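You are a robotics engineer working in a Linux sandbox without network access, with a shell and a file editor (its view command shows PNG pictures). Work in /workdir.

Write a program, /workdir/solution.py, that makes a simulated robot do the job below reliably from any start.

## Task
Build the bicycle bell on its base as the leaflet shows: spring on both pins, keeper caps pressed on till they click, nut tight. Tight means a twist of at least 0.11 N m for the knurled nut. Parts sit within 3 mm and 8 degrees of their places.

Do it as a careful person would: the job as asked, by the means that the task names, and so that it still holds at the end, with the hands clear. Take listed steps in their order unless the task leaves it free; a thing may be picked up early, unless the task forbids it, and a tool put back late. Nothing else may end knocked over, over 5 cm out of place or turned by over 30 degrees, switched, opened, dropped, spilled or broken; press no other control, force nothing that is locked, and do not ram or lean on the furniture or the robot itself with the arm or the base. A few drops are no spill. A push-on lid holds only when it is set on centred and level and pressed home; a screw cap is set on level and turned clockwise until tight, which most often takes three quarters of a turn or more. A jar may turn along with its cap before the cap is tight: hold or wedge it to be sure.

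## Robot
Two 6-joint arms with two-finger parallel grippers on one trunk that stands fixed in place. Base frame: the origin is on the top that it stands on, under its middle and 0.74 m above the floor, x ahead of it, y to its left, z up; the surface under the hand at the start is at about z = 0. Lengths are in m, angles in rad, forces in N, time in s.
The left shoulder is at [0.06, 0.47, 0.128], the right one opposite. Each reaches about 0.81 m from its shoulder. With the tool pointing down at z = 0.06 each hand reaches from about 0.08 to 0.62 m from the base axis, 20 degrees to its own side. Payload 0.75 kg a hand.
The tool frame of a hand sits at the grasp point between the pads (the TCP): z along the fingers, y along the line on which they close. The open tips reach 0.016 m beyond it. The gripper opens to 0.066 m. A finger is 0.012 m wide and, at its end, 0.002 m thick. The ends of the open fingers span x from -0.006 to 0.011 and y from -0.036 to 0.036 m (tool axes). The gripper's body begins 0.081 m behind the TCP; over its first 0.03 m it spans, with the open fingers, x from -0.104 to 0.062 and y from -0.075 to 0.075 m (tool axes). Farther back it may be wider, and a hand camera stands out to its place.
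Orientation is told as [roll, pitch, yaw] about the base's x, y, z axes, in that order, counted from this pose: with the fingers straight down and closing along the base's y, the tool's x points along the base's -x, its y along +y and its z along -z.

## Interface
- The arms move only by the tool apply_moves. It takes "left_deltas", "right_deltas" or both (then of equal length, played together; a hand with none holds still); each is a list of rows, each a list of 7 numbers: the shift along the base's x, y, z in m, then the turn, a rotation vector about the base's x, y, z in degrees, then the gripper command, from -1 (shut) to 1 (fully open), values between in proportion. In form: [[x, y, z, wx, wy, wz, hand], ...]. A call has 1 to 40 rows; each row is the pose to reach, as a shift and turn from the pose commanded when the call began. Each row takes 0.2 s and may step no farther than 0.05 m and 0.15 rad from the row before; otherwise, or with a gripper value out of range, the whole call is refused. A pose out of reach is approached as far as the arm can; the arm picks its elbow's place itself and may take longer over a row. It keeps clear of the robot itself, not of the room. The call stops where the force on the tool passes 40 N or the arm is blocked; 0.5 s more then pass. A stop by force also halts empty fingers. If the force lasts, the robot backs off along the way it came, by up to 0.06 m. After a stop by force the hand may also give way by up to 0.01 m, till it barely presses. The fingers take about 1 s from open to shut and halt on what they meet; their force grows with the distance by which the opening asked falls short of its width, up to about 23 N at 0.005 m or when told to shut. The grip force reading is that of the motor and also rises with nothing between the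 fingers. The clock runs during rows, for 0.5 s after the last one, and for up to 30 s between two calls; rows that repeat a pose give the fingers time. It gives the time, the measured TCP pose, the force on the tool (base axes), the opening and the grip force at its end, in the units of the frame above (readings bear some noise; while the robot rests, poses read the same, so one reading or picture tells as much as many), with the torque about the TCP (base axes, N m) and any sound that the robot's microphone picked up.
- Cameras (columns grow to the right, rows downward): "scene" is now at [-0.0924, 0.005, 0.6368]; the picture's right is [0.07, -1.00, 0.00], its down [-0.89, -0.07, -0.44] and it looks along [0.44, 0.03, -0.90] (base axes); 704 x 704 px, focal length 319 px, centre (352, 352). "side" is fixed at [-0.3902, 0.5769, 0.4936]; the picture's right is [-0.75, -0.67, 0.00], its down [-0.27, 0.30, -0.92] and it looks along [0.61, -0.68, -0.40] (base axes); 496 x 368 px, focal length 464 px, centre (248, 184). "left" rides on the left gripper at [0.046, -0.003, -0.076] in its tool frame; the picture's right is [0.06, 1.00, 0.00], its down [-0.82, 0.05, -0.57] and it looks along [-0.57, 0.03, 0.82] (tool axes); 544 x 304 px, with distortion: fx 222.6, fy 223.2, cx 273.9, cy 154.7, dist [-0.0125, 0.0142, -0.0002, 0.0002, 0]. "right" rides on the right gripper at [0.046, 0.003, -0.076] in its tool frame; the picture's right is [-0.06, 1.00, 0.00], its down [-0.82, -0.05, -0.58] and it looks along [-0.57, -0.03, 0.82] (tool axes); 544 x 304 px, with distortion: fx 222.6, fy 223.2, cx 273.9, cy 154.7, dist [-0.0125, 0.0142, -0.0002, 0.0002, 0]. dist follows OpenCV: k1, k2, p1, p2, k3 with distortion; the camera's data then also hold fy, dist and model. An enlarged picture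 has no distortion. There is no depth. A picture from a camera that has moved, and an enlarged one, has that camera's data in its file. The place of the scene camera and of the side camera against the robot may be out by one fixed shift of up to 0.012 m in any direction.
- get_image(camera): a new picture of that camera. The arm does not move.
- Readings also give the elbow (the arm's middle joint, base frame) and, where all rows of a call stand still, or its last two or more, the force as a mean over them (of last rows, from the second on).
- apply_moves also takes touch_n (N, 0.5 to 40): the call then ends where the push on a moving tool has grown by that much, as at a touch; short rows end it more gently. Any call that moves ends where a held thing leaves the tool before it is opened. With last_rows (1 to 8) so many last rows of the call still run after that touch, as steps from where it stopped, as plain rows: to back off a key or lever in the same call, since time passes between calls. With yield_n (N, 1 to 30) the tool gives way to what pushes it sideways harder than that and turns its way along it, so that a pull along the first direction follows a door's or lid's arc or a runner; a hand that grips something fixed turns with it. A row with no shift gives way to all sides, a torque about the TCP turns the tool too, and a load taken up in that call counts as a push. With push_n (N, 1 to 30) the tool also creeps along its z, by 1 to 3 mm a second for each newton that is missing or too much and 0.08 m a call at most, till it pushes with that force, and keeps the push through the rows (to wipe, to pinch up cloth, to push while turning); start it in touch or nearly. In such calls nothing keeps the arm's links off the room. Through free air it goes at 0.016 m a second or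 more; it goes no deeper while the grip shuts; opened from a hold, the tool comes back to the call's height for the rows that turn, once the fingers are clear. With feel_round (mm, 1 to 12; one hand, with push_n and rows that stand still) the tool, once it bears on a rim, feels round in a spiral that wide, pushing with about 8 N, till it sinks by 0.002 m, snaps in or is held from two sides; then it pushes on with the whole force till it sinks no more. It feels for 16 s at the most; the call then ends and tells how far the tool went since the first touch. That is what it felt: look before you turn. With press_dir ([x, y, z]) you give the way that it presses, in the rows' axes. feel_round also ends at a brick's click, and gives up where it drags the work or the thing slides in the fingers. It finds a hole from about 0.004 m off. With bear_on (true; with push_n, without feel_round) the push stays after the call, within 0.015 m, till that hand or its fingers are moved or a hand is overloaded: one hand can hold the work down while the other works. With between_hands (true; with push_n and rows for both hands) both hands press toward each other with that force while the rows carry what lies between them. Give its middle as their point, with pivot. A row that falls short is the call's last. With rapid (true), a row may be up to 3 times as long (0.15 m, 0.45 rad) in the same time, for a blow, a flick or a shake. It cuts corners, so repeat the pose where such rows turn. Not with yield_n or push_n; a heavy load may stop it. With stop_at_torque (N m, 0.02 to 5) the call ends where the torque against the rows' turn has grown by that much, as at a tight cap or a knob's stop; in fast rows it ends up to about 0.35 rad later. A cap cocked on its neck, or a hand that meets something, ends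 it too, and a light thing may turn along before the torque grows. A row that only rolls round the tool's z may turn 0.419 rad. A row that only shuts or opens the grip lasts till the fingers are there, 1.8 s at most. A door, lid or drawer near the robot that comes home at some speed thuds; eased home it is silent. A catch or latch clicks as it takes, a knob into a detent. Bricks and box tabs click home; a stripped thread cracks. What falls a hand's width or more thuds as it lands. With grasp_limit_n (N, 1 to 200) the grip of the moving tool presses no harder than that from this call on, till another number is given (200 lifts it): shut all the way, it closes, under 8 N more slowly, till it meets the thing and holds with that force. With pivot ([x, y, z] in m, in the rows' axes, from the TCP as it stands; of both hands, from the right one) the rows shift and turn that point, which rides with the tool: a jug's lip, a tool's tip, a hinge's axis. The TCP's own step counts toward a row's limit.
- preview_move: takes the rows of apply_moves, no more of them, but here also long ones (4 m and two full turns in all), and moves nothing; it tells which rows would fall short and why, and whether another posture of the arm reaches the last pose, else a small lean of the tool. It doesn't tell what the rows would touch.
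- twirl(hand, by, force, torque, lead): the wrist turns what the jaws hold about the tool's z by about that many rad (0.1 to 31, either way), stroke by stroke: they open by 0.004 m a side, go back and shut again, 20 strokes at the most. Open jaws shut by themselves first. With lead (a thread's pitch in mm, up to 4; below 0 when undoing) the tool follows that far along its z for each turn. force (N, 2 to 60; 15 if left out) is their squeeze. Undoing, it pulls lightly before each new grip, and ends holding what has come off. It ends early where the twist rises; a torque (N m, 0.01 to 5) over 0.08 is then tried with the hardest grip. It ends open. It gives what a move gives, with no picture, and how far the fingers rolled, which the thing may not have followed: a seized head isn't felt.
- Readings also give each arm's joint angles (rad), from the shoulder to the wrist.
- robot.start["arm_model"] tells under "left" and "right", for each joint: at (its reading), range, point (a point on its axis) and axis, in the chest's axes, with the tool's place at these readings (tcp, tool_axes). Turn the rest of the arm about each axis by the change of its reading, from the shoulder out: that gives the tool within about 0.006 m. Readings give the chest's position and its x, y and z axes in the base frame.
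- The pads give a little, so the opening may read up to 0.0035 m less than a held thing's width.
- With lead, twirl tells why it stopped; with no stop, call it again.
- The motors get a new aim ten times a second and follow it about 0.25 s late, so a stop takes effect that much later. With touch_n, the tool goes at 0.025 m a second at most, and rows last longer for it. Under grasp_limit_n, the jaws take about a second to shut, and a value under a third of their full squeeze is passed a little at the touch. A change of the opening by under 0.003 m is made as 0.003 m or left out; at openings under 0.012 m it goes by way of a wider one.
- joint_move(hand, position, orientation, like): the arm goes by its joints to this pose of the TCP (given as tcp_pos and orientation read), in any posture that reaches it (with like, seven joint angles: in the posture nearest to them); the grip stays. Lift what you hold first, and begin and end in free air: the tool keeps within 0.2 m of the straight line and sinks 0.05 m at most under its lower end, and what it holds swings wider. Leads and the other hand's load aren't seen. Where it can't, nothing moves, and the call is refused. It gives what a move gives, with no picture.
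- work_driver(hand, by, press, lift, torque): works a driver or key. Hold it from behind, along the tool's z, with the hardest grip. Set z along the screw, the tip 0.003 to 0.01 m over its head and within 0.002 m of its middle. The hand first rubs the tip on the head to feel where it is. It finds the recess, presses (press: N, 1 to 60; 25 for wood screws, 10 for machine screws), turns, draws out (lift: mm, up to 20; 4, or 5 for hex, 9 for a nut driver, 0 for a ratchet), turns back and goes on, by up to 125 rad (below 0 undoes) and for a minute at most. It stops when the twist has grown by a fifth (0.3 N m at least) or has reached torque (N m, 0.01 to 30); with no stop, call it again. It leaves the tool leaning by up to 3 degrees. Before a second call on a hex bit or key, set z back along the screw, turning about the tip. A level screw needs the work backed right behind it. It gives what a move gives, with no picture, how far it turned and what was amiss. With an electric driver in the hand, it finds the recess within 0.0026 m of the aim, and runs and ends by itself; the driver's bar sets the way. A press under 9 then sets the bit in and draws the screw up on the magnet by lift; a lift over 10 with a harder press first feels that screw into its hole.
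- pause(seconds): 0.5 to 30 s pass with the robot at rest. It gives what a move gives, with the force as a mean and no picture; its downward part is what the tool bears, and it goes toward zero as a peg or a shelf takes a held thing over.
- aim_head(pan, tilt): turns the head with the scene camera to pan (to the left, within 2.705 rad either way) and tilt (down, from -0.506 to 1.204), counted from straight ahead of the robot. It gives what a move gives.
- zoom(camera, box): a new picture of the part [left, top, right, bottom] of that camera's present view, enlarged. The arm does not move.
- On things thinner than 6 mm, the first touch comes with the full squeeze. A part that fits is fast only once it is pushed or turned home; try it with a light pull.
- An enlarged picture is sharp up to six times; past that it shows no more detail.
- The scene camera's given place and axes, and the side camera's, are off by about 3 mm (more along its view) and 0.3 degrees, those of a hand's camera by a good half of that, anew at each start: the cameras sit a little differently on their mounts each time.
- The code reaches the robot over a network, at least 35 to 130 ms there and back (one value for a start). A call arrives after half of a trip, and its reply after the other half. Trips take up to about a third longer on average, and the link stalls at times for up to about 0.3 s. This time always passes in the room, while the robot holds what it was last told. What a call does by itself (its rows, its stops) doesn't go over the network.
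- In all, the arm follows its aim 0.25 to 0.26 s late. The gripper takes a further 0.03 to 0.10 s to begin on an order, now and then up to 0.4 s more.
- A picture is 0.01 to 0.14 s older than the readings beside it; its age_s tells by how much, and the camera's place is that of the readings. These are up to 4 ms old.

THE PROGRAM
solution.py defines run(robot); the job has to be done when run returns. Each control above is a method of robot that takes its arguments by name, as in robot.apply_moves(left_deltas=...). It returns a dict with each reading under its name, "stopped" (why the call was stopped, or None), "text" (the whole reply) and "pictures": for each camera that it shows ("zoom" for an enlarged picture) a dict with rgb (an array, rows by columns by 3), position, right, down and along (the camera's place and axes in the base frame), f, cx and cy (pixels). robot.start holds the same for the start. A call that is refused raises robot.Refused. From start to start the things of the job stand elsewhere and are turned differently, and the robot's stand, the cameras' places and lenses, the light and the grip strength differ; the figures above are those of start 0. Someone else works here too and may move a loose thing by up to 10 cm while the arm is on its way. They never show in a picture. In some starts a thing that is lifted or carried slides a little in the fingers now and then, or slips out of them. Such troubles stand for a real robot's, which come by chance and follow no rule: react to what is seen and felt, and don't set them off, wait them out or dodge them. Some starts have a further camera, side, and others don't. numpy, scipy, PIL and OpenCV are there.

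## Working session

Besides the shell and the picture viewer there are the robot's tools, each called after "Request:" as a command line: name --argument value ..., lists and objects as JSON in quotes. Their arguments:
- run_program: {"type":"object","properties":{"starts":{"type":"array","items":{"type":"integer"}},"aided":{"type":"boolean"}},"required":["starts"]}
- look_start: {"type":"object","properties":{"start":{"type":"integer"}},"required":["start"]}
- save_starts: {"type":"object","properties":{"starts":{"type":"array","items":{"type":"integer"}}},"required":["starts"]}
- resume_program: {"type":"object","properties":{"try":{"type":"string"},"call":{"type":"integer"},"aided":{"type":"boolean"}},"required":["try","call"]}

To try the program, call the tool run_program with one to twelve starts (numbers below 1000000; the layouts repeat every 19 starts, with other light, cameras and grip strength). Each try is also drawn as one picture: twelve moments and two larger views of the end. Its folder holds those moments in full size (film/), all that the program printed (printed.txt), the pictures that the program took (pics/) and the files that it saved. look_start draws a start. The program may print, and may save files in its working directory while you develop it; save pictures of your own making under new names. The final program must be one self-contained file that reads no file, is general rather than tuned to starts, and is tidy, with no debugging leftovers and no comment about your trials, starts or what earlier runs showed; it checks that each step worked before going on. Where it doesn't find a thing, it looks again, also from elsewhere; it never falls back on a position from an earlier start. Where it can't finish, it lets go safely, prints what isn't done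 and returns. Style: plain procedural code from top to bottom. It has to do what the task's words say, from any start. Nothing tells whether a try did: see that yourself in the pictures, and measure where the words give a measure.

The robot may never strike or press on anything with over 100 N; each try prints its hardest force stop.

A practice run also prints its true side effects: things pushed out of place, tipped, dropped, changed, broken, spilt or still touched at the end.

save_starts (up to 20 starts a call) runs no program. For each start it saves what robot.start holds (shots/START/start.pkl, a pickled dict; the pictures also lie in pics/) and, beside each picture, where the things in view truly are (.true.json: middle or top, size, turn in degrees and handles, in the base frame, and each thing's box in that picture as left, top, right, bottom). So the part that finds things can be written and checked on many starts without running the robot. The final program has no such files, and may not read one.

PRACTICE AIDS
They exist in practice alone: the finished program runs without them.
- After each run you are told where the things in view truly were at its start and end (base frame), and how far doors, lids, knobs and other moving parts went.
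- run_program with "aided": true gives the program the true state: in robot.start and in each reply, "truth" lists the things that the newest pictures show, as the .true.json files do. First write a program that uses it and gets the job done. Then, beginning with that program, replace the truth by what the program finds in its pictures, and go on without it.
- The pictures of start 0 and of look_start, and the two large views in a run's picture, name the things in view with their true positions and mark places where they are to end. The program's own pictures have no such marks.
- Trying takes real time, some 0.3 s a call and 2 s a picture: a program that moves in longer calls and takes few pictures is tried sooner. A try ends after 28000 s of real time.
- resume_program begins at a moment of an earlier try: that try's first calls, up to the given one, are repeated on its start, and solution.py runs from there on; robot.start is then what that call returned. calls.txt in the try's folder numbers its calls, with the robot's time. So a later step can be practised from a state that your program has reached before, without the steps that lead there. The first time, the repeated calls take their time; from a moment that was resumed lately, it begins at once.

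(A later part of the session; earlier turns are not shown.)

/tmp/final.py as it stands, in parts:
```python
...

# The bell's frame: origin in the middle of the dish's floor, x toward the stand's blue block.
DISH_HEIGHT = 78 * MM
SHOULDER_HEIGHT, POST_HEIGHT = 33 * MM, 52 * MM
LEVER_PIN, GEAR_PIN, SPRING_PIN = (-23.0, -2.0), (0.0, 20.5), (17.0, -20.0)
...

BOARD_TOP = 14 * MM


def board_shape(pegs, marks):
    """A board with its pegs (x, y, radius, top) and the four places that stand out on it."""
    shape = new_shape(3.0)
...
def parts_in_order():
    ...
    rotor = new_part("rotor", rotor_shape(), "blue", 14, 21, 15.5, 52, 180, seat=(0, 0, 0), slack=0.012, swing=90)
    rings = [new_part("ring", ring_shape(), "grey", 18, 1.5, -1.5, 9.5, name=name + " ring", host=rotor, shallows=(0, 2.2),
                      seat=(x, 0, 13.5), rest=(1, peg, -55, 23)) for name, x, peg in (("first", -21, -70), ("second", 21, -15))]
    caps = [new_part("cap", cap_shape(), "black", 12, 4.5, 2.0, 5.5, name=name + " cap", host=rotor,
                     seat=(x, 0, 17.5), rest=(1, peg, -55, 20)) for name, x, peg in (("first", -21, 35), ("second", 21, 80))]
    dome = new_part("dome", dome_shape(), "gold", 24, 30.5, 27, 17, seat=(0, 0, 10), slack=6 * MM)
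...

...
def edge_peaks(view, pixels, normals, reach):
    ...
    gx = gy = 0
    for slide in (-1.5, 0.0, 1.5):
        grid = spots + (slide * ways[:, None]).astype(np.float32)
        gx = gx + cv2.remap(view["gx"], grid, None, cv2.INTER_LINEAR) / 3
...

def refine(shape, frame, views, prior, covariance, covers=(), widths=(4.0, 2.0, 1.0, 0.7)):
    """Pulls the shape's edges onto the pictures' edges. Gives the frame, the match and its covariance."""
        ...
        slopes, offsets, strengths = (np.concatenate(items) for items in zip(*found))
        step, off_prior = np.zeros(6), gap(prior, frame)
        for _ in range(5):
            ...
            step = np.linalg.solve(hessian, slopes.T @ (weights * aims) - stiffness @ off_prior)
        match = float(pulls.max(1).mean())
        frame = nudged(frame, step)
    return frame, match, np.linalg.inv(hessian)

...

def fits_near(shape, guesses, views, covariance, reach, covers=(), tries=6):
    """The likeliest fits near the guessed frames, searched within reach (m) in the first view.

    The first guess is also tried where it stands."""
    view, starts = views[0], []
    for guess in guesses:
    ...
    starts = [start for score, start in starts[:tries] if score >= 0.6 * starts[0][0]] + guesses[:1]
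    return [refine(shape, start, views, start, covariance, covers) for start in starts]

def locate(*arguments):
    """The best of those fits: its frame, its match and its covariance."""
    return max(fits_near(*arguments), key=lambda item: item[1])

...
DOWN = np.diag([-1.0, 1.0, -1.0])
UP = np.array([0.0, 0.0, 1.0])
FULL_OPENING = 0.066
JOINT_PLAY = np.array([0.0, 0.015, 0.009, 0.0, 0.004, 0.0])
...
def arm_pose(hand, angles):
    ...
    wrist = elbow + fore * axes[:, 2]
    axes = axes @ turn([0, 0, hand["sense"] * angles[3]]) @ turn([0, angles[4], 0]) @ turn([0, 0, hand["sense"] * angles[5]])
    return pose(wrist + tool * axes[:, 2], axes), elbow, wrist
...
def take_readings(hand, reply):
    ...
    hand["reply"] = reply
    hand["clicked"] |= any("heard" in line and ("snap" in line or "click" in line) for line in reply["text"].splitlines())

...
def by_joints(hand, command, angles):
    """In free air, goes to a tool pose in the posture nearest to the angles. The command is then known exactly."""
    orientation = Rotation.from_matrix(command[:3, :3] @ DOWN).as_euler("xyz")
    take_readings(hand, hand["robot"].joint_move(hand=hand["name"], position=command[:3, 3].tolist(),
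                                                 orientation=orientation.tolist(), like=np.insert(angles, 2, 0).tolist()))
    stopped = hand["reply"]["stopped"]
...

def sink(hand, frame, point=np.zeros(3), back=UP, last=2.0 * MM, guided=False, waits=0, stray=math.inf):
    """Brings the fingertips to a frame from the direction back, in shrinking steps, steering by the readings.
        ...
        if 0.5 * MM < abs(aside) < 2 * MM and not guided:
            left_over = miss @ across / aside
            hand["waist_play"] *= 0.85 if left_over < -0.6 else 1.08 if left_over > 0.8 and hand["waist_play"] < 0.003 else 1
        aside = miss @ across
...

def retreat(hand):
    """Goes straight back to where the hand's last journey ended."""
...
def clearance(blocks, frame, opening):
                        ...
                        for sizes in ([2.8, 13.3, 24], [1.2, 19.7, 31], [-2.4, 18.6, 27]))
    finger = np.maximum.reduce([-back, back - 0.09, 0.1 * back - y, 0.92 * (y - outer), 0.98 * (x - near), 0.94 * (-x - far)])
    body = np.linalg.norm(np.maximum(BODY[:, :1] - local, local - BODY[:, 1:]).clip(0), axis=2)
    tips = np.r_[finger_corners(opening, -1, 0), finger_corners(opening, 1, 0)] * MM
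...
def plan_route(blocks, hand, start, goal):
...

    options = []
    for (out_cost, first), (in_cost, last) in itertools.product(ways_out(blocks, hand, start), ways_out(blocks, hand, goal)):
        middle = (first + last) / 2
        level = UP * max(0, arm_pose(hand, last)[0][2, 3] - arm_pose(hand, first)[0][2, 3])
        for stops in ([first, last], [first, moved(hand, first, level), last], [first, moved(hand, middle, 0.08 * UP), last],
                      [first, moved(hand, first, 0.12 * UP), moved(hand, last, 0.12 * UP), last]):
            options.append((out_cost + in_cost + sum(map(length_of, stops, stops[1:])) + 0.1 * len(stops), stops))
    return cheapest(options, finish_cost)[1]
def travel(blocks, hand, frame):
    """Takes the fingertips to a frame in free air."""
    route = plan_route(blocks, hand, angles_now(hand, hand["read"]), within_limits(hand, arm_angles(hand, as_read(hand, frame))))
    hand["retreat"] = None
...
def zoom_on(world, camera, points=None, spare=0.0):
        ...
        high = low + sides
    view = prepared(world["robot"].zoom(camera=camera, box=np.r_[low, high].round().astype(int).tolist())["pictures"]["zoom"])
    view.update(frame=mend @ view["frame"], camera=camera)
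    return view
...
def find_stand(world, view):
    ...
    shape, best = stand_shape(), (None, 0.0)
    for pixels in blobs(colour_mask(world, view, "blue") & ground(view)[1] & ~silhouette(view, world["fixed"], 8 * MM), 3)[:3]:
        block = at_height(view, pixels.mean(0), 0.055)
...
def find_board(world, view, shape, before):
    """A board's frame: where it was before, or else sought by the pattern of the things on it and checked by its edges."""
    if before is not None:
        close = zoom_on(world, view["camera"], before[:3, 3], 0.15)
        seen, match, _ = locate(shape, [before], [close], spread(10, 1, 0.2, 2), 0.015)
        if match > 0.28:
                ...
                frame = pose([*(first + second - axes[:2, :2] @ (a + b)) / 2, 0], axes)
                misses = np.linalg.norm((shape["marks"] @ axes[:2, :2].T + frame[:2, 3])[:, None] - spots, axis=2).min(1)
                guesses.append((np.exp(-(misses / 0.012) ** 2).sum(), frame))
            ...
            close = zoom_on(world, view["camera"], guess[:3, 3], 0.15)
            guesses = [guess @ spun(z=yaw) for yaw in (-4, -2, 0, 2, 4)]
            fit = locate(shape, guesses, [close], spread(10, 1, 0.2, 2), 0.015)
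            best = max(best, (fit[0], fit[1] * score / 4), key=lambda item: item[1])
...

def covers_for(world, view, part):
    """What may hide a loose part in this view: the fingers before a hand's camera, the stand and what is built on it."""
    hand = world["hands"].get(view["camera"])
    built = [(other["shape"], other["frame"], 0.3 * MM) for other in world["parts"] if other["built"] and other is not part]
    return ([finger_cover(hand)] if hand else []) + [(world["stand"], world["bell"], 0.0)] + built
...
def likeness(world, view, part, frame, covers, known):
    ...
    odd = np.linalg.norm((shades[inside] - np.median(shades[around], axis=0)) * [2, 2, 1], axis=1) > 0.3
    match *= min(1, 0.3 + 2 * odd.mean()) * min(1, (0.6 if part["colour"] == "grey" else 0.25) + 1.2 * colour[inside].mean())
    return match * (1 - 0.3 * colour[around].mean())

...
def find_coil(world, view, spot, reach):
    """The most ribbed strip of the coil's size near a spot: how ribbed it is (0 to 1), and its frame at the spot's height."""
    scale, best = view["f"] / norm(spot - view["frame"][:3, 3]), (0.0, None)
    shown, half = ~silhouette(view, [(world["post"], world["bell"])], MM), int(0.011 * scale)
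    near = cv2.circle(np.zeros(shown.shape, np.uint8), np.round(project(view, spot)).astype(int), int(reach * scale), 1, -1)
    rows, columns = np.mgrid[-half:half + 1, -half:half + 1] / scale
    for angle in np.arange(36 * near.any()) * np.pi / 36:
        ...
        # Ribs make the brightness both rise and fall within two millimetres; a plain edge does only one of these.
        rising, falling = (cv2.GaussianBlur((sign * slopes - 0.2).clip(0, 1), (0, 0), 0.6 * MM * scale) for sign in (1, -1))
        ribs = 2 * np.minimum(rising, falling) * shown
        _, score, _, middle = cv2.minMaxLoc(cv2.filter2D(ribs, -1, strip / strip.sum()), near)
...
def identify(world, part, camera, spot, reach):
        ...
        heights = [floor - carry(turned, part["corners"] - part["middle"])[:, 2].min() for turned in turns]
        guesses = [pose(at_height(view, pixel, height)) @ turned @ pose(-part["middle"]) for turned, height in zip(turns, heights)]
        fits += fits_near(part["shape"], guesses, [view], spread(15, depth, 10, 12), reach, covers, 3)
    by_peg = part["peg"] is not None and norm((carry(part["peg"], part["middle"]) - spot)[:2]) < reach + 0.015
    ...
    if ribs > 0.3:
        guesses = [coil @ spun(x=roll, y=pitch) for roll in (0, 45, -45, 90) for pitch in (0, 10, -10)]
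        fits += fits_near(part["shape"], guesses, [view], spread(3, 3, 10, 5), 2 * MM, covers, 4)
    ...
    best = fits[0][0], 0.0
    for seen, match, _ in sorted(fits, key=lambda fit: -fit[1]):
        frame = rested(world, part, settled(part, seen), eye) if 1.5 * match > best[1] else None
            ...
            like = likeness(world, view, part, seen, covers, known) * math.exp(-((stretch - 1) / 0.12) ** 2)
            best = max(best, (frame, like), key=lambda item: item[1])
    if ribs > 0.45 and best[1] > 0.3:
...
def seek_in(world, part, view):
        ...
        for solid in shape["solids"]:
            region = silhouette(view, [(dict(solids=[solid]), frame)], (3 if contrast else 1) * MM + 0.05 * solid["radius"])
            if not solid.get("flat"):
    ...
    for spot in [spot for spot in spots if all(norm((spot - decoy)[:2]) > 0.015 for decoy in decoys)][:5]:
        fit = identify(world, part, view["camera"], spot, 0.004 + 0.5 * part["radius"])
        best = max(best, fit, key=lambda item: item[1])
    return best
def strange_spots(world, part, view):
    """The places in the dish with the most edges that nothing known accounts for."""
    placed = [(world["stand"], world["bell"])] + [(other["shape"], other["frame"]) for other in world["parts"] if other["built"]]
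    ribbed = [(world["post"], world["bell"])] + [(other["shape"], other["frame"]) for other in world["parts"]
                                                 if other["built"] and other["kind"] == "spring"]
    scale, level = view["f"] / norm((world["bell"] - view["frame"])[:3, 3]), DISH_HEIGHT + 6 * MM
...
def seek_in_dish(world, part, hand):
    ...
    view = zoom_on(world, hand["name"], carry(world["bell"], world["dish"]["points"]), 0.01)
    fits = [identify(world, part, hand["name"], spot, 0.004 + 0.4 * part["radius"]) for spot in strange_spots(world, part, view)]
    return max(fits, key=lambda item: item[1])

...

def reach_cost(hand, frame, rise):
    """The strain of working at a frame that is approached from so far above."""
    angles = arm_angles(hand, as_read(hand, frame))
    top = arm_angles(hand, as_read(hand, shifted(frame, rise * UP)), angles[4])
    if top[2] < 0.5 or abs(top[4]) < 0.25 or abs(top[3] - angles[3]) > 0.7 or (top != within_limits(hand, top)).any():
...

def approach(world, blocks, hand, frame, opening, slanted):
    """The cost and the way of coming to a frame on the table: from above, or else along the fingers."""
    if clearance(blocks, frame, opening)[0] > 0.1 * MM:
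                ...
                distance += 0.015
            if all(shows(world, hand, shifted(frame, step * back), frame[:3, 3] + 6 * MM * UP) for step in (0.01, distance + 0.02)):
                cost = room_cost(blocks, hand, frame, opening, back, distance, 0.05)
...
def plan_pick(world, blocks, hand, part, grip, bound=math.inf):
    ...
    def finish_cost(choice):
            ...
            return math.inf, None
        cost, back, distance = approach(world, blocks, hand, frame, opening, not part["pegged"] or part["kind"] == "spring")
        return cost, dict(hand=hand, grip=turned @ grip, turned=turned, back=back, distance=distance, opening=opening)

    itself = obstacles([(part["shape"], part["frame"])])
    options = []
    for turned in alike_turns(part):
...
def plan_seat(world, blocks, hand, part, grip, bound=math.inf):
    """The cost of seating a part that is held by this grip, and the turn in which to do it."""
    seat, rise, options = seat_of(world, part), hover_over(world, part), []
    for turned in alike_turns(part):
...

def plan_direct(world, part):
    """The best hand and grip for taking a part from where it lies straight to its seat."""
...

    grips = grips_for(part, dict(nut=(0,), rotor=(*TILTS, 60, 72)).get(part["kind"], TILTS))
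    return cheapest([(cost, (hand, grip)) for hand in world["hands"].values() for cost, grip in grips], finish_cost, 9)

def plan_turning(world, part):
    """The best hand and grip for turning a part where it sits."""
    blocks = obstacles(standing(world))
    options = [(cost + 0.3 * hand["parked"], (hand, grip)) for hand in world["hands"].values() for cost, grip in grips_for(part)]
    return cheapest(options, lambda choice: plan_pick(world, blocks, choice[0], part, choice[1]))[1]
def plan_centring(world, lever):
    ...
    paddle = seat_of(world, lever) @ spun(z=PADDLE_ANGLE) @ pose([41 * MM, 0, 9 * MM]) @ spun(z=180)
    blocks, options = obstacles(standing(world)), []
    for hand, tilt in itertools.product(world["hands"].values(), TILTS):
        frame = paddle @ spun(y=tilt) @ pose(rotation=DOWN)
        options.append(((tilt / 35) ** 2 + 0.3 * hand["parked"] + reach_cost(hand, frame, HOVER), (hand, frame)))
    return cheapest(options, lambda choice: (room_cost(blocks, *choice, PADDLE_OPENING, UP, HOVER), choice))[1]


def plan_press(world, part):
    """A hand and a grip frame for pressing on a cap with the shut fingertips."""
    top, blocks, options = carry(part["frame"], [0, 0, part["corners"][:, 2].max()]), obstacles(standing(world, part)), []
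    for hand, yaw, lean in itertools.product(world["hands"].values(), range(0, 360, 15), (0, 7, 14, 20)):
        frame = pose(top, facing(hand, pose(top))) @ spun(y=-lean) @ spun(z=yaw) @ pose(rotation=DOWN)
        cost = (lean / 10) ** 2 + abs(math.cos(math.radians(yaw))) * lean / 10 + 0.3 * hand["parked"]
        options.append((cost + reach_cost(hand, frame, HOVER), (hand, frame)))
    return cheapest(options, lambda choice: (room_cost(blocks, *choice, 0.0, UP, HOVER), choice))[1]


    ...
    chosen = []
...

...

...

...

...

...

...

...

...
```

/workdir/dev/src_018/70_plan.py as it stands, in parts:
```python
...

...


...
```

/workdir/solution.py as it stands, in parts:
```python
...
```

```bash
cd /workdir; cat > /tmp/e1.py <<'EOF'
exec(open('/workdir/dev/ed.py').read())
import re
open('/workdir/src/00_head.py','w').write('''"""Builds the bicycle bell on its base: lever, spring, gear, rotor, rings, caps, dome and nut, in the leaflet's order.

Things are found by fitting models of their edges to the pictures. The arms' readings are some millimetres and degrees
off, so each part is lined up with its seat in the camera of the hand that holds it, and looked at again once let go.
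A step that did not work raises Mishap; the hands are then freed, the part is sought anew and the step is repeated.
"""

import itertools
import math

import cv2
import numpy as np
from scipy.spatial import ConvexHull
from scipy.spatial.transform import Rotation

MM = 0.001
UP = np.array([0.0, 0.0, 1.0])


class Mishap(Exception):
    """A step did not work."""


def require(condition, complaint):
    if not condition:
        raise Mishap(complaint)


def best_of(*pairs):
    """Of (thing, score) pairs, the first with the highest score."""
    return max(pairs, key=lambda pair: pair[1])
''')
sub('40_arm.py','UP = np.array([0.0, 0.0, 1.0])\n','')
# one view, two results
between('30_fit.py','def refine(','        step, off_prior','''def refine(shape, frame, view, prior, covariance, covers=(), widths=(4.0, 2.0, 1.0, 0.7)):
    """Pulls the shape's edges onto the picture's edges. Gives the frame and the match (0 to 1)."""
    stiffness = np.linalg.inv(covariance)
    for width in widths:
        _, points, pixels, normals = seen_edges(shape, frame, view, covers)
        if len(points) < 12:
            return frame, 0.0
        slopes = edge_slopes(view, frame[:3, 3], points, normals)
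        offsets, strengths = edge_peaks(view, pixels, normals, int(2.5 * width + 1.5))
''')
sub('30_fit.py','''        match = float(pulls.max(1).mean())
        frame = nudged(frame, step)
    return frame, match, np.linalg.inv(hessian)''','''        frame = nudged(frame, step)
    return frame, float(pulls.max(1).mean())''')
sub('30_fit.py','''guesses, views, covariance, reach, covers=(), tries=6):
    """The likeliest fits near the guessed frames, searched within reach (m) in the first view.

    The first guess is also tried where it stands."""
    view, starts = views[0], []''','''guesses, view, covariance, reach, covers=(), tries=6):
    """The likeliest fits within reach (m) of the guessed frames. The first guess is also tried where it stands."""
    starts = []''')
sub('30_fit.py','start, views, start','start, view, start')
sub('30_fit.py','''its frame, its match and its covariance."""
    return max(fits_near(*arguments), key=lambda item: item[1])''','''its frame and its match."""
    return best_of(*fits_near(*arguments))''')
sub('30_fit.py','''    for slide in (-1.5, 0.0, 1.5):
        grid = spots + (slide * ways''','''    for aside in (-1.5, 0.0, 1.5):
        grid = spots + (aside * ways''')
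for f in ('60_see.py','80_act.py'):
    s=open('/workdir/src/'+f).read()
    s='\n'.join(l.replace('[view]','view').replace('[close]','close') if re.search(r'(refine|fits_near|locate)\(',l) else l for l in s.split('\n'))
    s=s.replace('seen, match, _ =','seen, match =').replace('for seen, match, _ in','for seen, match in')
    open('/workdir/src/'+f,'w').write(s)
sub('60_see.py','best = max(best, locate(shape, guesses, close, spread(20, 8, 0.3, 4), 0.025)[:2], key=lambda item: item[1])','best = best_of(best, locate(shape, guesses, close, spread(20, 8, 0.3, 4), 0.025))')
sub('60_see.py','''            fit = locate(shape, guesses, close, spread(10, 1, 0.2, 2), 0.015)
            trace('board', score, fit[1])
            best = max(best, (fit[0], fit[1] * score / 4), key=lambda item: item[1])''','''            seen, match = locate(shape, [guess @ spun(z=yaw) for yaw in (-4, -2, 0, 2, 4)], close, leeway, 0.015)
            trace('board', score, match)
            best = best_of(best, (seen, match * score / 4))''')
sub('60_see.py','''            guesses = [guess @ spun(z=yaw) for yaw in (-4, -2, 0, 2, 4)]
''','')
sub('60_see.py','''    """A board's frame: where it was before, or else sought by the pattern of the things on it and checked by its edges."""
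''','''    """A board's frame: where it was before, or else sought by the pattern of the things on it, and by its edges."""
    leeway = spread(10, 1, 0.2, 2)
''')
sub('60_see.py','[before], close, spread(10, 1, 0.2, 2), 0.015','[before], close, leeway, 0.015')
sub('60_see.py','''                misses = np.linalg.norm((shape["marks"] @ axes[:2, :2].T + frame[:2, 3])[:, None] - spots, axis=2).min(1)''','''                marks = shape["marks"] @ axes[:2, :2].T + frame[:2, 3]
                misses = np.linalg.norm(marks[:, None] - spots, axis=2).min(1)''')
sub('60_see.py','best = max(best, (frame, like), key=lambda item: item[1])','best = best_of(best, (frame, like))')
sub('60_see.py','''        fit = identify(world, part, view["camera"], spot, 0.004 + 0.5 * part["radius"])
        best = max(best, fit, key=lambda item: item[1])''','''        best = best_of(best, identify(world, part, view["camera"], spot, 0.004 + 0.5 * part["radius"]))''')
sub('60_see.py','''    fits = [identify(world, part, hand["name"], spot, 0.004 + 0.4 * part["radius"]) for spot in strange_spots(world, part, view)]
    return max(fits, key=lambda item: item[1])''','''    reach = 0.004 + 0.4 * part["radius"]
    return best_of(*(identify(world, part, hand["name"], spot, reach) for spot in strange_spots(world, part, view)))''')
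sub('60_see.py','''    view = prepared(world["robot"].zoom(camera=camera, box=np.r_[low, high].round().astype(int).tolist())["pictures"]["zoom"])
''','''    reply = world["robot"].zoom(camera=camera, box=np.r_[low, high].round().astype(int).tolist())
    view = prepared(reply["pictures"]["zoom"])
''')
sub('60_see.py','''    for pixels in blobs(colour_mask(world, view, "blue") & ground(view)[1] & ~silhouette(view, world["fixed"], 8 * MM), 3)[:3]:''','''    mask = colour_mask(world, view, "blue") & ground(view)[1] & ~silhouette(view, world["fixed"], 8 * MM)
    for pixels in blobs(mask, 3)[:3]:''')
sub('60_see.py','''def covers_for(world, view, part):
    """What may hide a loose part in this view: the fingers before a hand's camera, the stand and what is built on it."""
    hand = world["hands"].get(view["camera"])
    built = [(other["shape"], other["frame"], 0.3 * MM) for other in world["parts"] if other["built"] and other is not part]''','''def built_parts(world):
    return [part for part in world["parts"] if part["built"]]


def covers_for(world, view, part):
    """What may hide a loose part in this view: the fingers before a hand's camera, the stand and what is on it."""
    hand = world["hands"].get(view["camera"])
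    built = [(other["shape"], other["frame"], 0.3 * MM) for other in built_parts(world) if other is not part]''')
sub('60_see.py','''    match *= min(1, 0.3 + 2 * odd.mean()) * min(1, (0.6 if part["colour"] == "grey" else 0.25) + 1.2 * colour[inside].mean())''','''    match *= min(1, 0.3 + 2 * odd.mean())
    match *= min(1, (0.6 if part["colour"] == "grey" else 0.25) + 1.2 * colour[inside].mean())''')
sub('60_see.py','''near a spot: how ribbed it is (0 to 1), and its frame at the spot's height."""''','''near a spot: how ribbed it is (0 to 1), and its frame at that height."""''')
sub('60_see.py','''    near = cv2.circle(np.zeros(shown.shape, np.uint8), np.round(project(view, spot)).astype(int), int(reach * scale), 1, -1)
''','''    near = np.zeros(shown.shape, np.uint8)
    cv2.circle(near, np.round(project(view, spot)).astype(int), int(reach * scale), 1, -1)
''')
sub('60_see.py','''        rising, falling = (cv2.GaussianBlur((sign * slopes - 0.2).clip(0, 1), (0, 0), 0.6 * MM * scale) for sign in (1, -1))''','''        rising, falling = (cv2.GaussianBlur((sign * slopes - 0.2).clip(0, 1), (0, 0), 0.6 * MM * scale)
                           for sign in (1, -1))''')
sub('60_see.py','''        guesses = [pose(at_height(view, pixel, height)) @ turned @ pose(-part["middle"]) for turned, height in zip(turns, heights)]''','''        guesses = [pose(at_height(view, pixel, height)) @ turned @ pose(-part["middle"])
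                   for turned, height in zip(turns, heights)]''')
sub('60_see.py','[coil @ spun(x=roll, y=pitch) for roll in','[coil @ spun(x=angle, y=pitch) for angle in')
sub('60_see.py','''            region = silhouette(view, [(dict(solids=[solid]), frame)], (3 if contrast else 1) * MM + 0.05 * solid["radius"])''','''            margin = (3 if contrast else 1) * MM + 0.05 * solid["radius"]
            region = silhouette(view, [(dict(solids=[solid]), frame)], margin)''')
sub('60_see.py','''    placed = [(world["stand"], world["bell"])] + [(other["shape"], other["frame"]) for other in world["parts"] if other["built"]]
    ribbed = [(world["post"], world["bell"])] + [(other["shape"], other["frame"]) for other in world["parts"]
                                                 if other["built"] and other["kind"] == "spring"]''','''    placed = [(world["stand"], world["bell"])] + [(other["shape"], other["frame"]) for other in built_parts(world)]
    ribbed = [(world["post"], world["bell"])] + [(other["shape"], other["frame"]) for other in built_parts(world)
                                                 if other["kind"] == "spring"]''')
# shapes
sub('20_shapes.py','''    rings = [new_part("ring", ring_shape(), "grey", 18, 1.5, -1.5, 9.5, name=name + " ring", host=rotor, shallows=(0, 2.2),
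                      seat=(x, 0, 13.5), rest=(1, peg, -55, 23)) for name, x, peg in (("first", -21, -70), ("second", 21, -15))]
    caps = [new_part("cap", cap_shape(), "black", 12, 4.5, 2.0, 5.5, name=name + " cap", host=rotor,
                     seat=(x, 0, 17.5), rest=(1, peg, -55, 20)) for name, x, peg in (("first", -21, 35), ("second", 21, 80))]''','''    rings = [new_part("ring", ring_shape(), "grey", 18, 1.5, -1.5, 9.5, name=name, host=rotor, seat=(x, 0, 13.5),
                      rest=(1, peg, -55, 23), shallows=(0, 2.2))
             for name, x, peg in (("first ring", -21, -70), ("second ring", 21, -15))]
    caps = [new_part("cap", cap_shape(), "black", 12, 4.5, 2.0, 5.5, name=name, host=rotor, seat=(x, 0, 17.5),
                     rest=(1, peg, -55, 20))
            for name, x, peg in (("first cap", -21, 35), ("second cap", 21, 80))]''')
sub('20_shapes.py','''# The bell's frame: origin in the middle of the dish's floor, x toward the stand's blue block.
DISH_HEIGHT = 78 * MM
''','''# ---------------------------------------------------------------- the bell, its parts and their boards
# The bell's frame has its origin in the middle of the dish's floor, and its x toward the stand's blue block.

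DISH_HEIGHT, BOARD_TOP = 78 * MM, 14 * MM
''')
sub('20_shapes.py','''\n\n\nBOARD_TOP = 14 * MM\n''','')
# arm
sub('40_arm.py','''    axes = axes @ turn([0, 0, hand["sense"] * angles[3]]) @ turn([0, angles[4], 0]) @ turn([0, 0, hand["sense"] * angles[5]])''','''    axes = axes @ turn(UP * hand["sense"] * angles[3]) @ turn([0, angles[4], 0]) @ turn(UP * hand["sense"] * angles[5])''')
sub('40_arm.py','''    hand["clicked"] |= any("heard" in line and ("snap" in line or "click" in line) for line in reply["text"].splitlines())''','''    sounds = [line for line in reply["text"].splitlines() if "heard" in line]
    hand["clicked"] |= any("snap" in line or "click" in line for line in sounds)''')
sub('40_arm.py','''    orientation = Rotation.from_matrix(command[:3, :3] @ DOWN).as_euler("xyz")
    take_readings(hand, hand["robot"].joint_move(hand=hand["name"], position=command[:3, 3].tolist(),
                                                 orientation=orientation.tolist(), like=np.insert(angles, 2, 0).tolist()))''','''    orientation = Rotation.from_matrix(command[:3, :3] @ DOWN).as_euler("xyz").tolist()
    take_readings(hand, hand["robot"].joint_move(hand=hand["name"], position=command[:3, 3].tolist(),
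                                                 orientation=orientation, like=np.insert(angles, 2, 0).tolist()))''')
sub('40_arm.py','''            left_over = miss @ across / aside
            hand["waist_play"] *= 0.85 if left_over < -0.6 else 1.08 if left_over > 0.8 and hand["waist_play"] < 0.003 else 1''','''            learn_waist_play(hand, miss @ across / aside)''')
sub('40_arm.py','''def sink(hand''','''def learn_waist_play(hand, left_over):
    """Adapts the allowance for the waist's play to the share of a small sideways miss that a step has left over."""
    if left_over < -0.6:
        hand["waist_play"] *= 0.85
    elif left_over > 0.8 and hand["waist_play"] < 0.003:
        hand["waist_play"] *= 1.08


def sink(hand''')
s=open('/workdir/src/40_arm.py').read(); i=s.index('def sink(hand'); j=s.index('def retreat(')
b=s[i:j]; b=re.sub(r'\baskew\b','slant',b); b=re.sub(r'(?<![\w"])play\b(?!" |"\]| is)','slack',b); b=re.sub(r'\bmoved\b','gone',b)
open('/workdir/src/40_arm.py','w').write(s[:i]+b+s[j:])
# clear
sub('50_clear.py','''    finger = np.maximum.reduce([-back, back - 0.09, 0.1 * back - y, 0.92 * (y - outer), 0.98 * (x - near), 0.94 * (-x - far)])''','''    finger = np.maximum.reduce([-back, back - 0.09, 0.1 * back - y,
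                                0.92 * (y - outer), 0.98 * (x - near), 0.94 * (-x - far)])''')
sub('50_clear.py','''    options = []
    for (out_cost, first), (in_cost, last) in itertools.product(ways_out(blocks, hand, start), ways_out(blocks, hand, goal)):''','''    options, exits, entries = [], ways_out(blocks, hand, start), ways_out(blocks, hand, goal)
    for (out_cost, first), (in_cost, last) in itertools.product(exits, entries):''')
sub('50_clear.py','''        for stops in ([first, last], [first, moved(hand, first, level), last], [first, moved(hand, middle, 0.08 * UP), last],
                      [first, moved(hand, first, 0.12 * UP), moved(hand, last, 0.12 * UP), last]):
''','''        for between in ([], [moved(hand, first, level)], [moved(hand, middle, 0.08 * UP)],
                        [moved(hand, first, 0.12 * UP), moved(hand, last, 0.12 * UP)]):
            stops = [first, *between, last]
''')
sub('50_clear.py','''    route = plan_route(blocks, hand, angles_now(hand, hand["read"]), within_limits(hand, arm_angles(hand, as_read(hand, frame))))''','''    goal = within_limits(hand, arm_angles(hand, as_read(hand, frame)))
    route = plan_route(blocks, hand, angles_now(hand, hand["read"]), goal)''')
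# plan
sub('70_plan.py','''            if all(shows(world, hand, shifted(frame, step * back), frame[:3, 3] + 6 * MM * UP) for step in (0.01, distance + 0.02)):''','''            spot = frame[:3, 3] + 6 * MM * UP
            if all(shows(world, hand, shifted(frame, step * back), spot) for step in (0.01, distance + 0.02)):''')
sub('70_plan.py','''opening, not part["pegged"] or part["kind"] == "spring")
''','''opening, slanted)
''')
sub('70_plan.py','''    itself = obstacles([(part["shape"], part["frame"])])
''','''    itself, slanted = obstacles([(part["shape"], part["frame"])]), not part["pegged"] or part["kind"] == "spring"
''')
sub('70_plan.py','def reach_cost(hand, frame, rise):','def reach_cost(hand, frame, height):')
sub('70_plan.py','shifted(frame, rise * UP)), angles[4])','shifted(frame, height * UP)), angles[4])')
between('70_plan.py','''    seat, rise, options = seat_of''','def plan_direct','''    def finish_cost(turned):
        frame = shifted(place @ turned @ grip, (part["drop"] - MM) * UP)
        return room_cost(blocks, hand, frame, tight_opening(part["width"]), UP, height), turned

    place, height, options = seat_of(world, part), hover_over(world, part), []
    for turned in alike_turns(part):
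        entering = shifted(place @ turned @ grip, part["entry"] * UP)
        options.append((reach_cost(hand, entering, height - part["entry"]), turned))
    return cheapest(options, finish_cost, bound)


''')
sub('70_plan.py','''    grips = grips_for(part, dict(nut=(0,), rotor=(*TILTS, 60, 72)).get(part["kind"], TILTS))
    return cheapest([(cost, (hand, grip)) for hand in world["hands"].values() for cost, grip in grips], finish_cost, 9)''','''    ways = grips_for(part, dict(nut=(0,), rotor=(*TILTS, 60, 72)).get(part["kind"], TILTS))
    return cheapest([(cost, (hand, grip)) for hand in world["hands"].values() for cost, grip in ways], finish_cost, 9)''')
sub('70_plan.py','''    blocks = obstacles(standing(world))
    options = [(cost + 0.3 * hand["parked"], (hand, grip)) for hand in world["hands"].values() for cost, grip in grips_for(part)]''','''    blocks, ways = obstacles(standing(world)), grips_for(part)
    options = [(cost + 0.3 * hand["parked"], (hand, grip)) for hand in world["hands"].values() for cost, grip in ways]''')
sub('70_plan.py','''    top, blocks, options = carry(part["frame"], [0, 0, part["corners"][:, 2].max()]), obstacles(standing(world, part)), []''','''    top = carry(part["frame"], [0, 0, part["corners"][:, 2].max()])
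    blocks, options = obstacles(standing(world, part)), []''')
sub('70_plan.py','''    grid = np.array([[x, y, z] for x in np.arange(0.08, 0.46, 0.02) for y in np.arange(-0.3, 0.31, 0.02) for z in (0, BOARD_TOP)])''','''    grid = np.array(list(itertools.product(np.arange(0.08, 0.46, 0.02), np.arange(-0.3, 0.31, 0.02), (0, BOARD_TOP))))''')
sub('70_plan.py','''            spots.append((20 * max(0, far - 0.53) + 15 * max(0, 0.07 - room) + 5 * max(0, 0.11 - norm((spot - world["bell"][:3, 3])[:2])), spot))''','''            from_bell = norm((spot - world["bell"][:3, 3])[:2])
            spots.append((20 * max(0, far - 0.53) + 15 * max(0, 0.07 - room) + 5 * max(0, 0.11 - from_bell), spot))''')
sub('70_plan.py','''    tips = carry(grip, np.concatenate([finger_corners(wide_opening(span), side, 0) for side in (-1, 1)]) * MM)''','''    opening = wide_opening(span)
    tips = carry(grip, np.concatenate([finger_corners(opening, side, 0) for side in (-1, 1)]) * MM)''')
sub('70_plan.py','place @ grip, wide_opening(span), UP','place @ grip, opening, UP')
sub('70_plan.py','''    return cheapest([(0.3 * cost, (hand, grip)) for hand in world["hands"].values() for cost, grip in grips_for(part, tilts)], finish_cost)''','''    options = [(0.3 * cost, (hand, grip)) for hand in world["hands"].values() for cost, grip in grips_for(part, tilts)]
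    return cheapest(options, finish_cost)''')
sub('70_plan.py','''    ways = itertools.product(world["hands"].values(), (0, 5, -5, 9, -9), (0, 180), range(-48, 49, 6), (0, 15, -15, 30, -30))
    for hand, offset, yaw, tilt, sway in ways:''','''    ways = itertools.product((0, 5, -5, 9, -9), (0, 180), range(-48, 49, 6), (0, 15, -15, 30, -30))
    for hand, (offset, yaw, tilt, sway) in itertools.product(world["hands"].values(), ways):''')
between('70_plan.py','''    placed = standing(world)
    blocks, options = obstacles(placed), []''',None,'''    blocks, options = obstacles(standing(world)), []
    target = np.array([point + 0.06 * UP * (point[2] > 0.05)])
    for hand, yaw, tilt in itertools.product(hands, range(0, 360, 20), (0, 15, -15, 30, -30, 45, -45)):
        frame = pose(point) @ spun(z=yaw) @ spun(y=tilt) @ pose(rotation=DOWN) @ pose([0, 0, -distance])
        eye = carry(frame @ pose(-hand["tips"]), world["lenses"][hand["name"]]["mount"][:3, 3])
        slant = 0 if side is None else 3 * norm(unit(eye - point)[:2] - 0.45 * side[:2])
        cost = reach_cost(hand, frame, 0.01) + (tilt / 35) ** 2 + slant + 0.3 * hand["parked"]
        options.append((cost, (hand, frame, eye)))

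    def finish_cost(choice):
        hand, frame, eye = choice
        room = travel_room(blocks, hand, arm_angles(hand, as_read(hand, frame)))
        blind = any(hidden(shape, place, eye, target, 4 * MM)[0] for shape, place in world["fixed"])
        return math.inf if room < 0.015 else 3 * blind + 60 * max(0, 0.035 - room), (hand, frame)

    return cheapest(options, finish_cost)[1]
''')
# act
sub('80_act.py','''for twist in (0, 3, -3)):''','''for angle in (0, 3, -3)):''')
sub('80_act.py','eye @ spun(z=twist)','eye @ spun(z=angle)')
sub('80_act.py','''            starts.append((score * (1 - (norm(shift) / 70) ** 2), guess @ pose(rotation=turn(np.array([-shift[1], shift[0], 0]) / view["f"]))))''','''            panned = guess @ pose(rotation=turn(np.array([-shift[1], shift[0], 0]) / view["f"]))
            starts.append((score * (1 - (norm(shift) / 70) ** 2), panned))''')
sub('80_act.py','seen, match = max(fits, key=lambda fit: fit[1])','seen, match = best_of(*fits)')
between('80_act.py','''        seat = seat_of(world, dome)''','def close_up','''        place, reach = seat_of(world, dome), 0.015 if rough else 4 * MM
        seen = sight_fixed(world, hand, dome["shape"], place, spread(8, 5, 0.05, 0.05), reach, dome)
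        require(seen, "the dome was not seen")
        sight_fixed(world, hand, world["crown"], place, spread(0.7, 0.2, 0.05, 0.05), 1.5 * MM, dome)
        return
    if rough:
        seen = sight_fixed(world, hand, world["stand"], world["bell"], spread(12, 9, 3, 3), 0.03)
        require(seen, "the stand was not seen")
    require(sight_fixed(world, hand, world["dish"], world["bell"], spread(2, 2, 1, 1), 3 * MM), "the base was not seen")


''')
sub('80_act.py','''inverse(about) for turned in turns for depth in depths]''','''inverse(about)
               for turned in turns for depth in depths]''')
sub('80_act.py','''        model["shape"] = rotor_shape(*([other["seat"][0] for other in riders if other["kind"] == kind] for kind in ("ring", "cap")))
    covers = hand_covers(world, hand, part, *riders, part["kind"] == "spring" and part["host"]) + [(world["post"], world["bell"], 0)]''','''        rings, caps = ([other["seat"][0] for other in riders if other["kind"] == kind] for kind in ("ring", "cap"))
        model["shape"] = rotor_shape(rings, caps)
    beneath = [part["host"]] if part["kind"] == "spring" else []
    covers = hand_covers(world, hand, part, *riders, *beneath) + [(world["post"], world["bell"], 0)]''')
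sub('80_act.py','''    riders = [other for other in world["parts"] if other["host"] is part and other["built"] and part["kind"] == "rotor"]''','''    riders = [other for other in built_parts(world) if other["host"] is part and part["kind"] == "rotor"]''')
sub('80_act.py','''    covers = hand_covers(world, hand, part) + [(world["post" if part["frame"][2, 3] > 0.07 else "stand"], world["bell"], MM)]''','''    beside = world["post" if part["frame"][2, 3] > 0.07 else "stand"]
    covers = hand_covers(world, hand, part) + [(beside, world["bell"], MM)]''')
sub('80_act.py','''    above = pose(middle - 7 * MM * way + 2 * MM * aside + (top + 8 * MM) * UP, turn(0.1 * np.cross(UP, way)) @ frame[:3, :3])''','''    axes = turn(0.1 * np.cross(UP, way)) @ frame[:3, :3]
    above = pose(middle - 7 * MM * way + 2 * MM * aside + (top + 8 * MM) * UP, axes)''')
sub('80_act.py','''    for reach, height, last in ((0.015, plan["distance"] - 0.01, 5 * MM), (4 * MM, 0.012, 3 * MM), (2 * MM, lowest, 2 * MM)):''','''    stages = (0.015, plan["distance"] - 0.01, 5 * MM), (4 * MM, 0.012, 3 * MM), (2 * MM, lowest, 2 * MM)
    for reach, height, last in stages:''')
sub('80_act.py','''rolled back by the first of these angles that leaves room for the hand."""''','''rolled back by the first of these angles that the hand can."""''')
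sub('80_act.py','''        require(sink(hand, shifted(frame, height * back), back=back, last=last) < 4.5 * MM, "the fingers did not get down to it")''','''        short = sink(hand, shifted(frame, height * back), back=back, last=last)
        require(short < 4.5 * MM, "the fingers did not get down to it")''')
sub('80_act.py','''    return hand["clicked"] or miss[2] < (part["entry"] + part["drop"]) / 2 or (part["kind"] == "nut" and norm(miss[:2]) < 0.8 * MM)''','''    sunk = miss[2] < (part["entry"] + part["drop"]) / 2
    return hand["clicked"] or sunk or (part["kind"] == "nut" and norm(miss[:2]) < 0.8 * MM)''')
sub('80_act.py','''    return np.linalg.norm(miss[:, :2], axis=1).max() < farthest and -2.5 * MM < miss[:, 2].min() and miss[:, 2].max() < highest''','''    aside, heights = np.linalg.norm(miss[:, :2], axis=1).max(), miss[:, 2]
    return aside < farthest and -2.5 * MM < heights.min() and heights.max() < highest''')
# run
sub('90_run.py','''    return dict(robot=robot, hands=hands, lenses=lenses, shift=np.zeros(3), parts=parts_in_order(), bell=None, troubled=False,
                fixed=[(robot_shape(hands.values()), np.eye(4))], boards=[gear_board_shape(), dome_board_shape()],
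                leaflet=leaflet_shape(), stand=stand_shape(), dish=dish_shape(), post=post_shape(), crown=crown_shape())''','''    return dict(robot=robot, hands=hands, lenses=lenses, shift=np.zeros(3), bell=None, troubled=False,
                parts=parts_in_order(), fixed=[(robot_shape(hands.values()), np.eye(4))],
                boards=[gear_board_shape(), dome_board_shape()], leaflet=leaflet_shape(),
                stand=stand_shape(), dish=dish_shape(), post=post_shape(), crown=crown_shape())''')
sub('90_run.py','''None) for y in (0.12, -0.12, 0.33, -0.33) for x in (0.12, 0.33)]''','''None)
              for y in (0.12, -0.12, 0.33, -0.33) for x in (0.12, 0.33)]''')
sub('90_run.py','max((seek_in(world, part, view) for view in table_views(world)), key=lambda item: item[1])','best_of(*(seek_in(world, part, view) for view in table_views(world)))')
sub('90_run.py','max((frame, like), look(world, part, *where), key=lambda item: item[1])','best_of((frame, like), look(world, part, *where))')
sub('90_run.py','max((frame, like), *part["decoys"], key=lambda item: item[1])','best_of((frame, like), *part["decoys"])')
sub('90_run.py','max(best, (frame, like), key=lambda item: item[1])','best_of(best, (frame, like))')
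sub('90_run.py','max((seek_in(world, part, view) for view in views), key=lambda item: item[1])','best_of(*(seek_in(world, part, view) for view in views))')
EOF
python /tmp/e1.py; python dev/build.py /tmp/final.py; awk 'length>120 {print FILENAME":"FNR": "$0}' src/*.py | grep -v "^[^ ]* *trace" ; diff <(sed -n '/^def learn_waist/,/^def retreat/p' src/40_arm.py) <(sed -n '/^def sink/,/^def retreat/p' /tmp/src_045/40_arm.py) | grep '^<' | cut -c1-150; grep -n "refine(\|locate(\|fits_near(" dev/base.py
```

```text
unused top: set()
shadow in add_prism {'corner'}
shadow in outlines {'low', 'high'}
shadow in zoom_on {'low', 'high'}
shadow in lying_poses {'lean'}
shadow in plan_press {'lean'}
shadow in plan_shove {'lean'}
lines 2792 long 0
< def learn_waist_play(hand, left_over):
<     """Adapts the allowance for the waist's play to the share of a small sideways miss that a step has left over."""
<     if left_over < -0.6:
<         hand["waist_play"] *= 0.85
<     elif left_over > 0.8 and hand["waist_play"] < 0.003:
<         hand["waist_play"] *= 1.08
< 
< 
<         miss, slant = goal - carry(here, point), gap(here, frame)[3:]
<             learn_waist_play(hand, miss @ across / aside)
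<         slant = slant * gain * (height > 8 * MM and norm(slant) > 0.006)
<         slack = across * hand["waist_play"] * norm(radius) * np.clip(aside / (0.8 * MM), -1, 1) * (not guided)
<         shift = steer - step * back + slack - hand["play"] - np.cross(slant, here[:3, :3] @ (hand["tips"] + point))
<         hand["play"], level = slack, height
<         if not send(hand, [nudged(hand["command"], np.r_[shift, slant])] * (2 if norm(shift) > 4 * MM else 1)):
<         hand["lead"] = np.clip(gap(hand["read"], shifted(hand["command"], -slack)), -0.06, 0.06)
<     slack = gap(hand["read"], arm_pose(hand, angles + 2 * JOINT_PLAY * senses)[0])
<     step, refusals = share * slack + np.r_[2 * MM * way, 0, 0, 0], 0
<         gone = grip_frame(hand)[:3, 3] - start[:3, 3]
<         done = gone @ way
<         trace('   rise', gone * 1e3, np.degrees(gap(start, grip_frame(hand))[3:]), hand['reply'][hand['name'] + '_ft_force'])
<         step = np.r_[min(distance - done, max(3 * MM, 0.8 * done)) * way - 0.7 * (gone - done * way), 0, 0, 0]
```

```bash
cd /workdir; python dev/build.py solution.py >/dev/null; cp -r src /tmp/src_046; cp solution.py dev/final_046.py; python - <<'EOF'
exec(open('/workdir/solution.py').read())
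print(len(parts_in_order()))
EOF
python dev/plan.py "[3,8]" | tail -22; python /tmp/t3.py 043_start102:{43,48,54}
```

```text
10
3: leL0(0.3) Cl0 spL12(0.9) geL0(0.1) roL0(0.1) riR-12(0.3) riR0(0.1) caR-12(0.8) Pl0 caR0(0.5) Pl0 TL0 Cl0 doR-12(0.5) [nuL6(1.3)>[32  0  0]] nuL0(0.0) Sl0.0 53s
8: leR12(0.8) Cr0 spR12(1.3) geR0(0.2) roR0(0.0) riL-12(0.2) riL0(0.1) caL-12(0.8) Pr0 caL0(0.5) Pl0 TL0 Cr0 doL0(0.3) [nuR-54s(10.9)>[28  0  0]] nuR0(0.0) Sr0.0 24s
043_start102:43 scene was 0.54 now 0.74 [192.566  72.154  82.238] yaw -47 lean 64 pitch 4 [([0.189, 0.074, 0.084], -48.0, 90)] 2.2s
043_start102:48 left was 0.09 now 0.51 [191.142  73.138  83.938] yaw 140 lean 88 pitch -10 [([0.189, 0.074, 0.084], -48.0, 90)] 1.0s
043_start102:54 left was 0.10 now 0.64 [190.593  72.221  83.542] yaw 126 lean 75 pitch -8 [([0.189, 0.074, 0.084], -48.0, 90)] 1.2s
```

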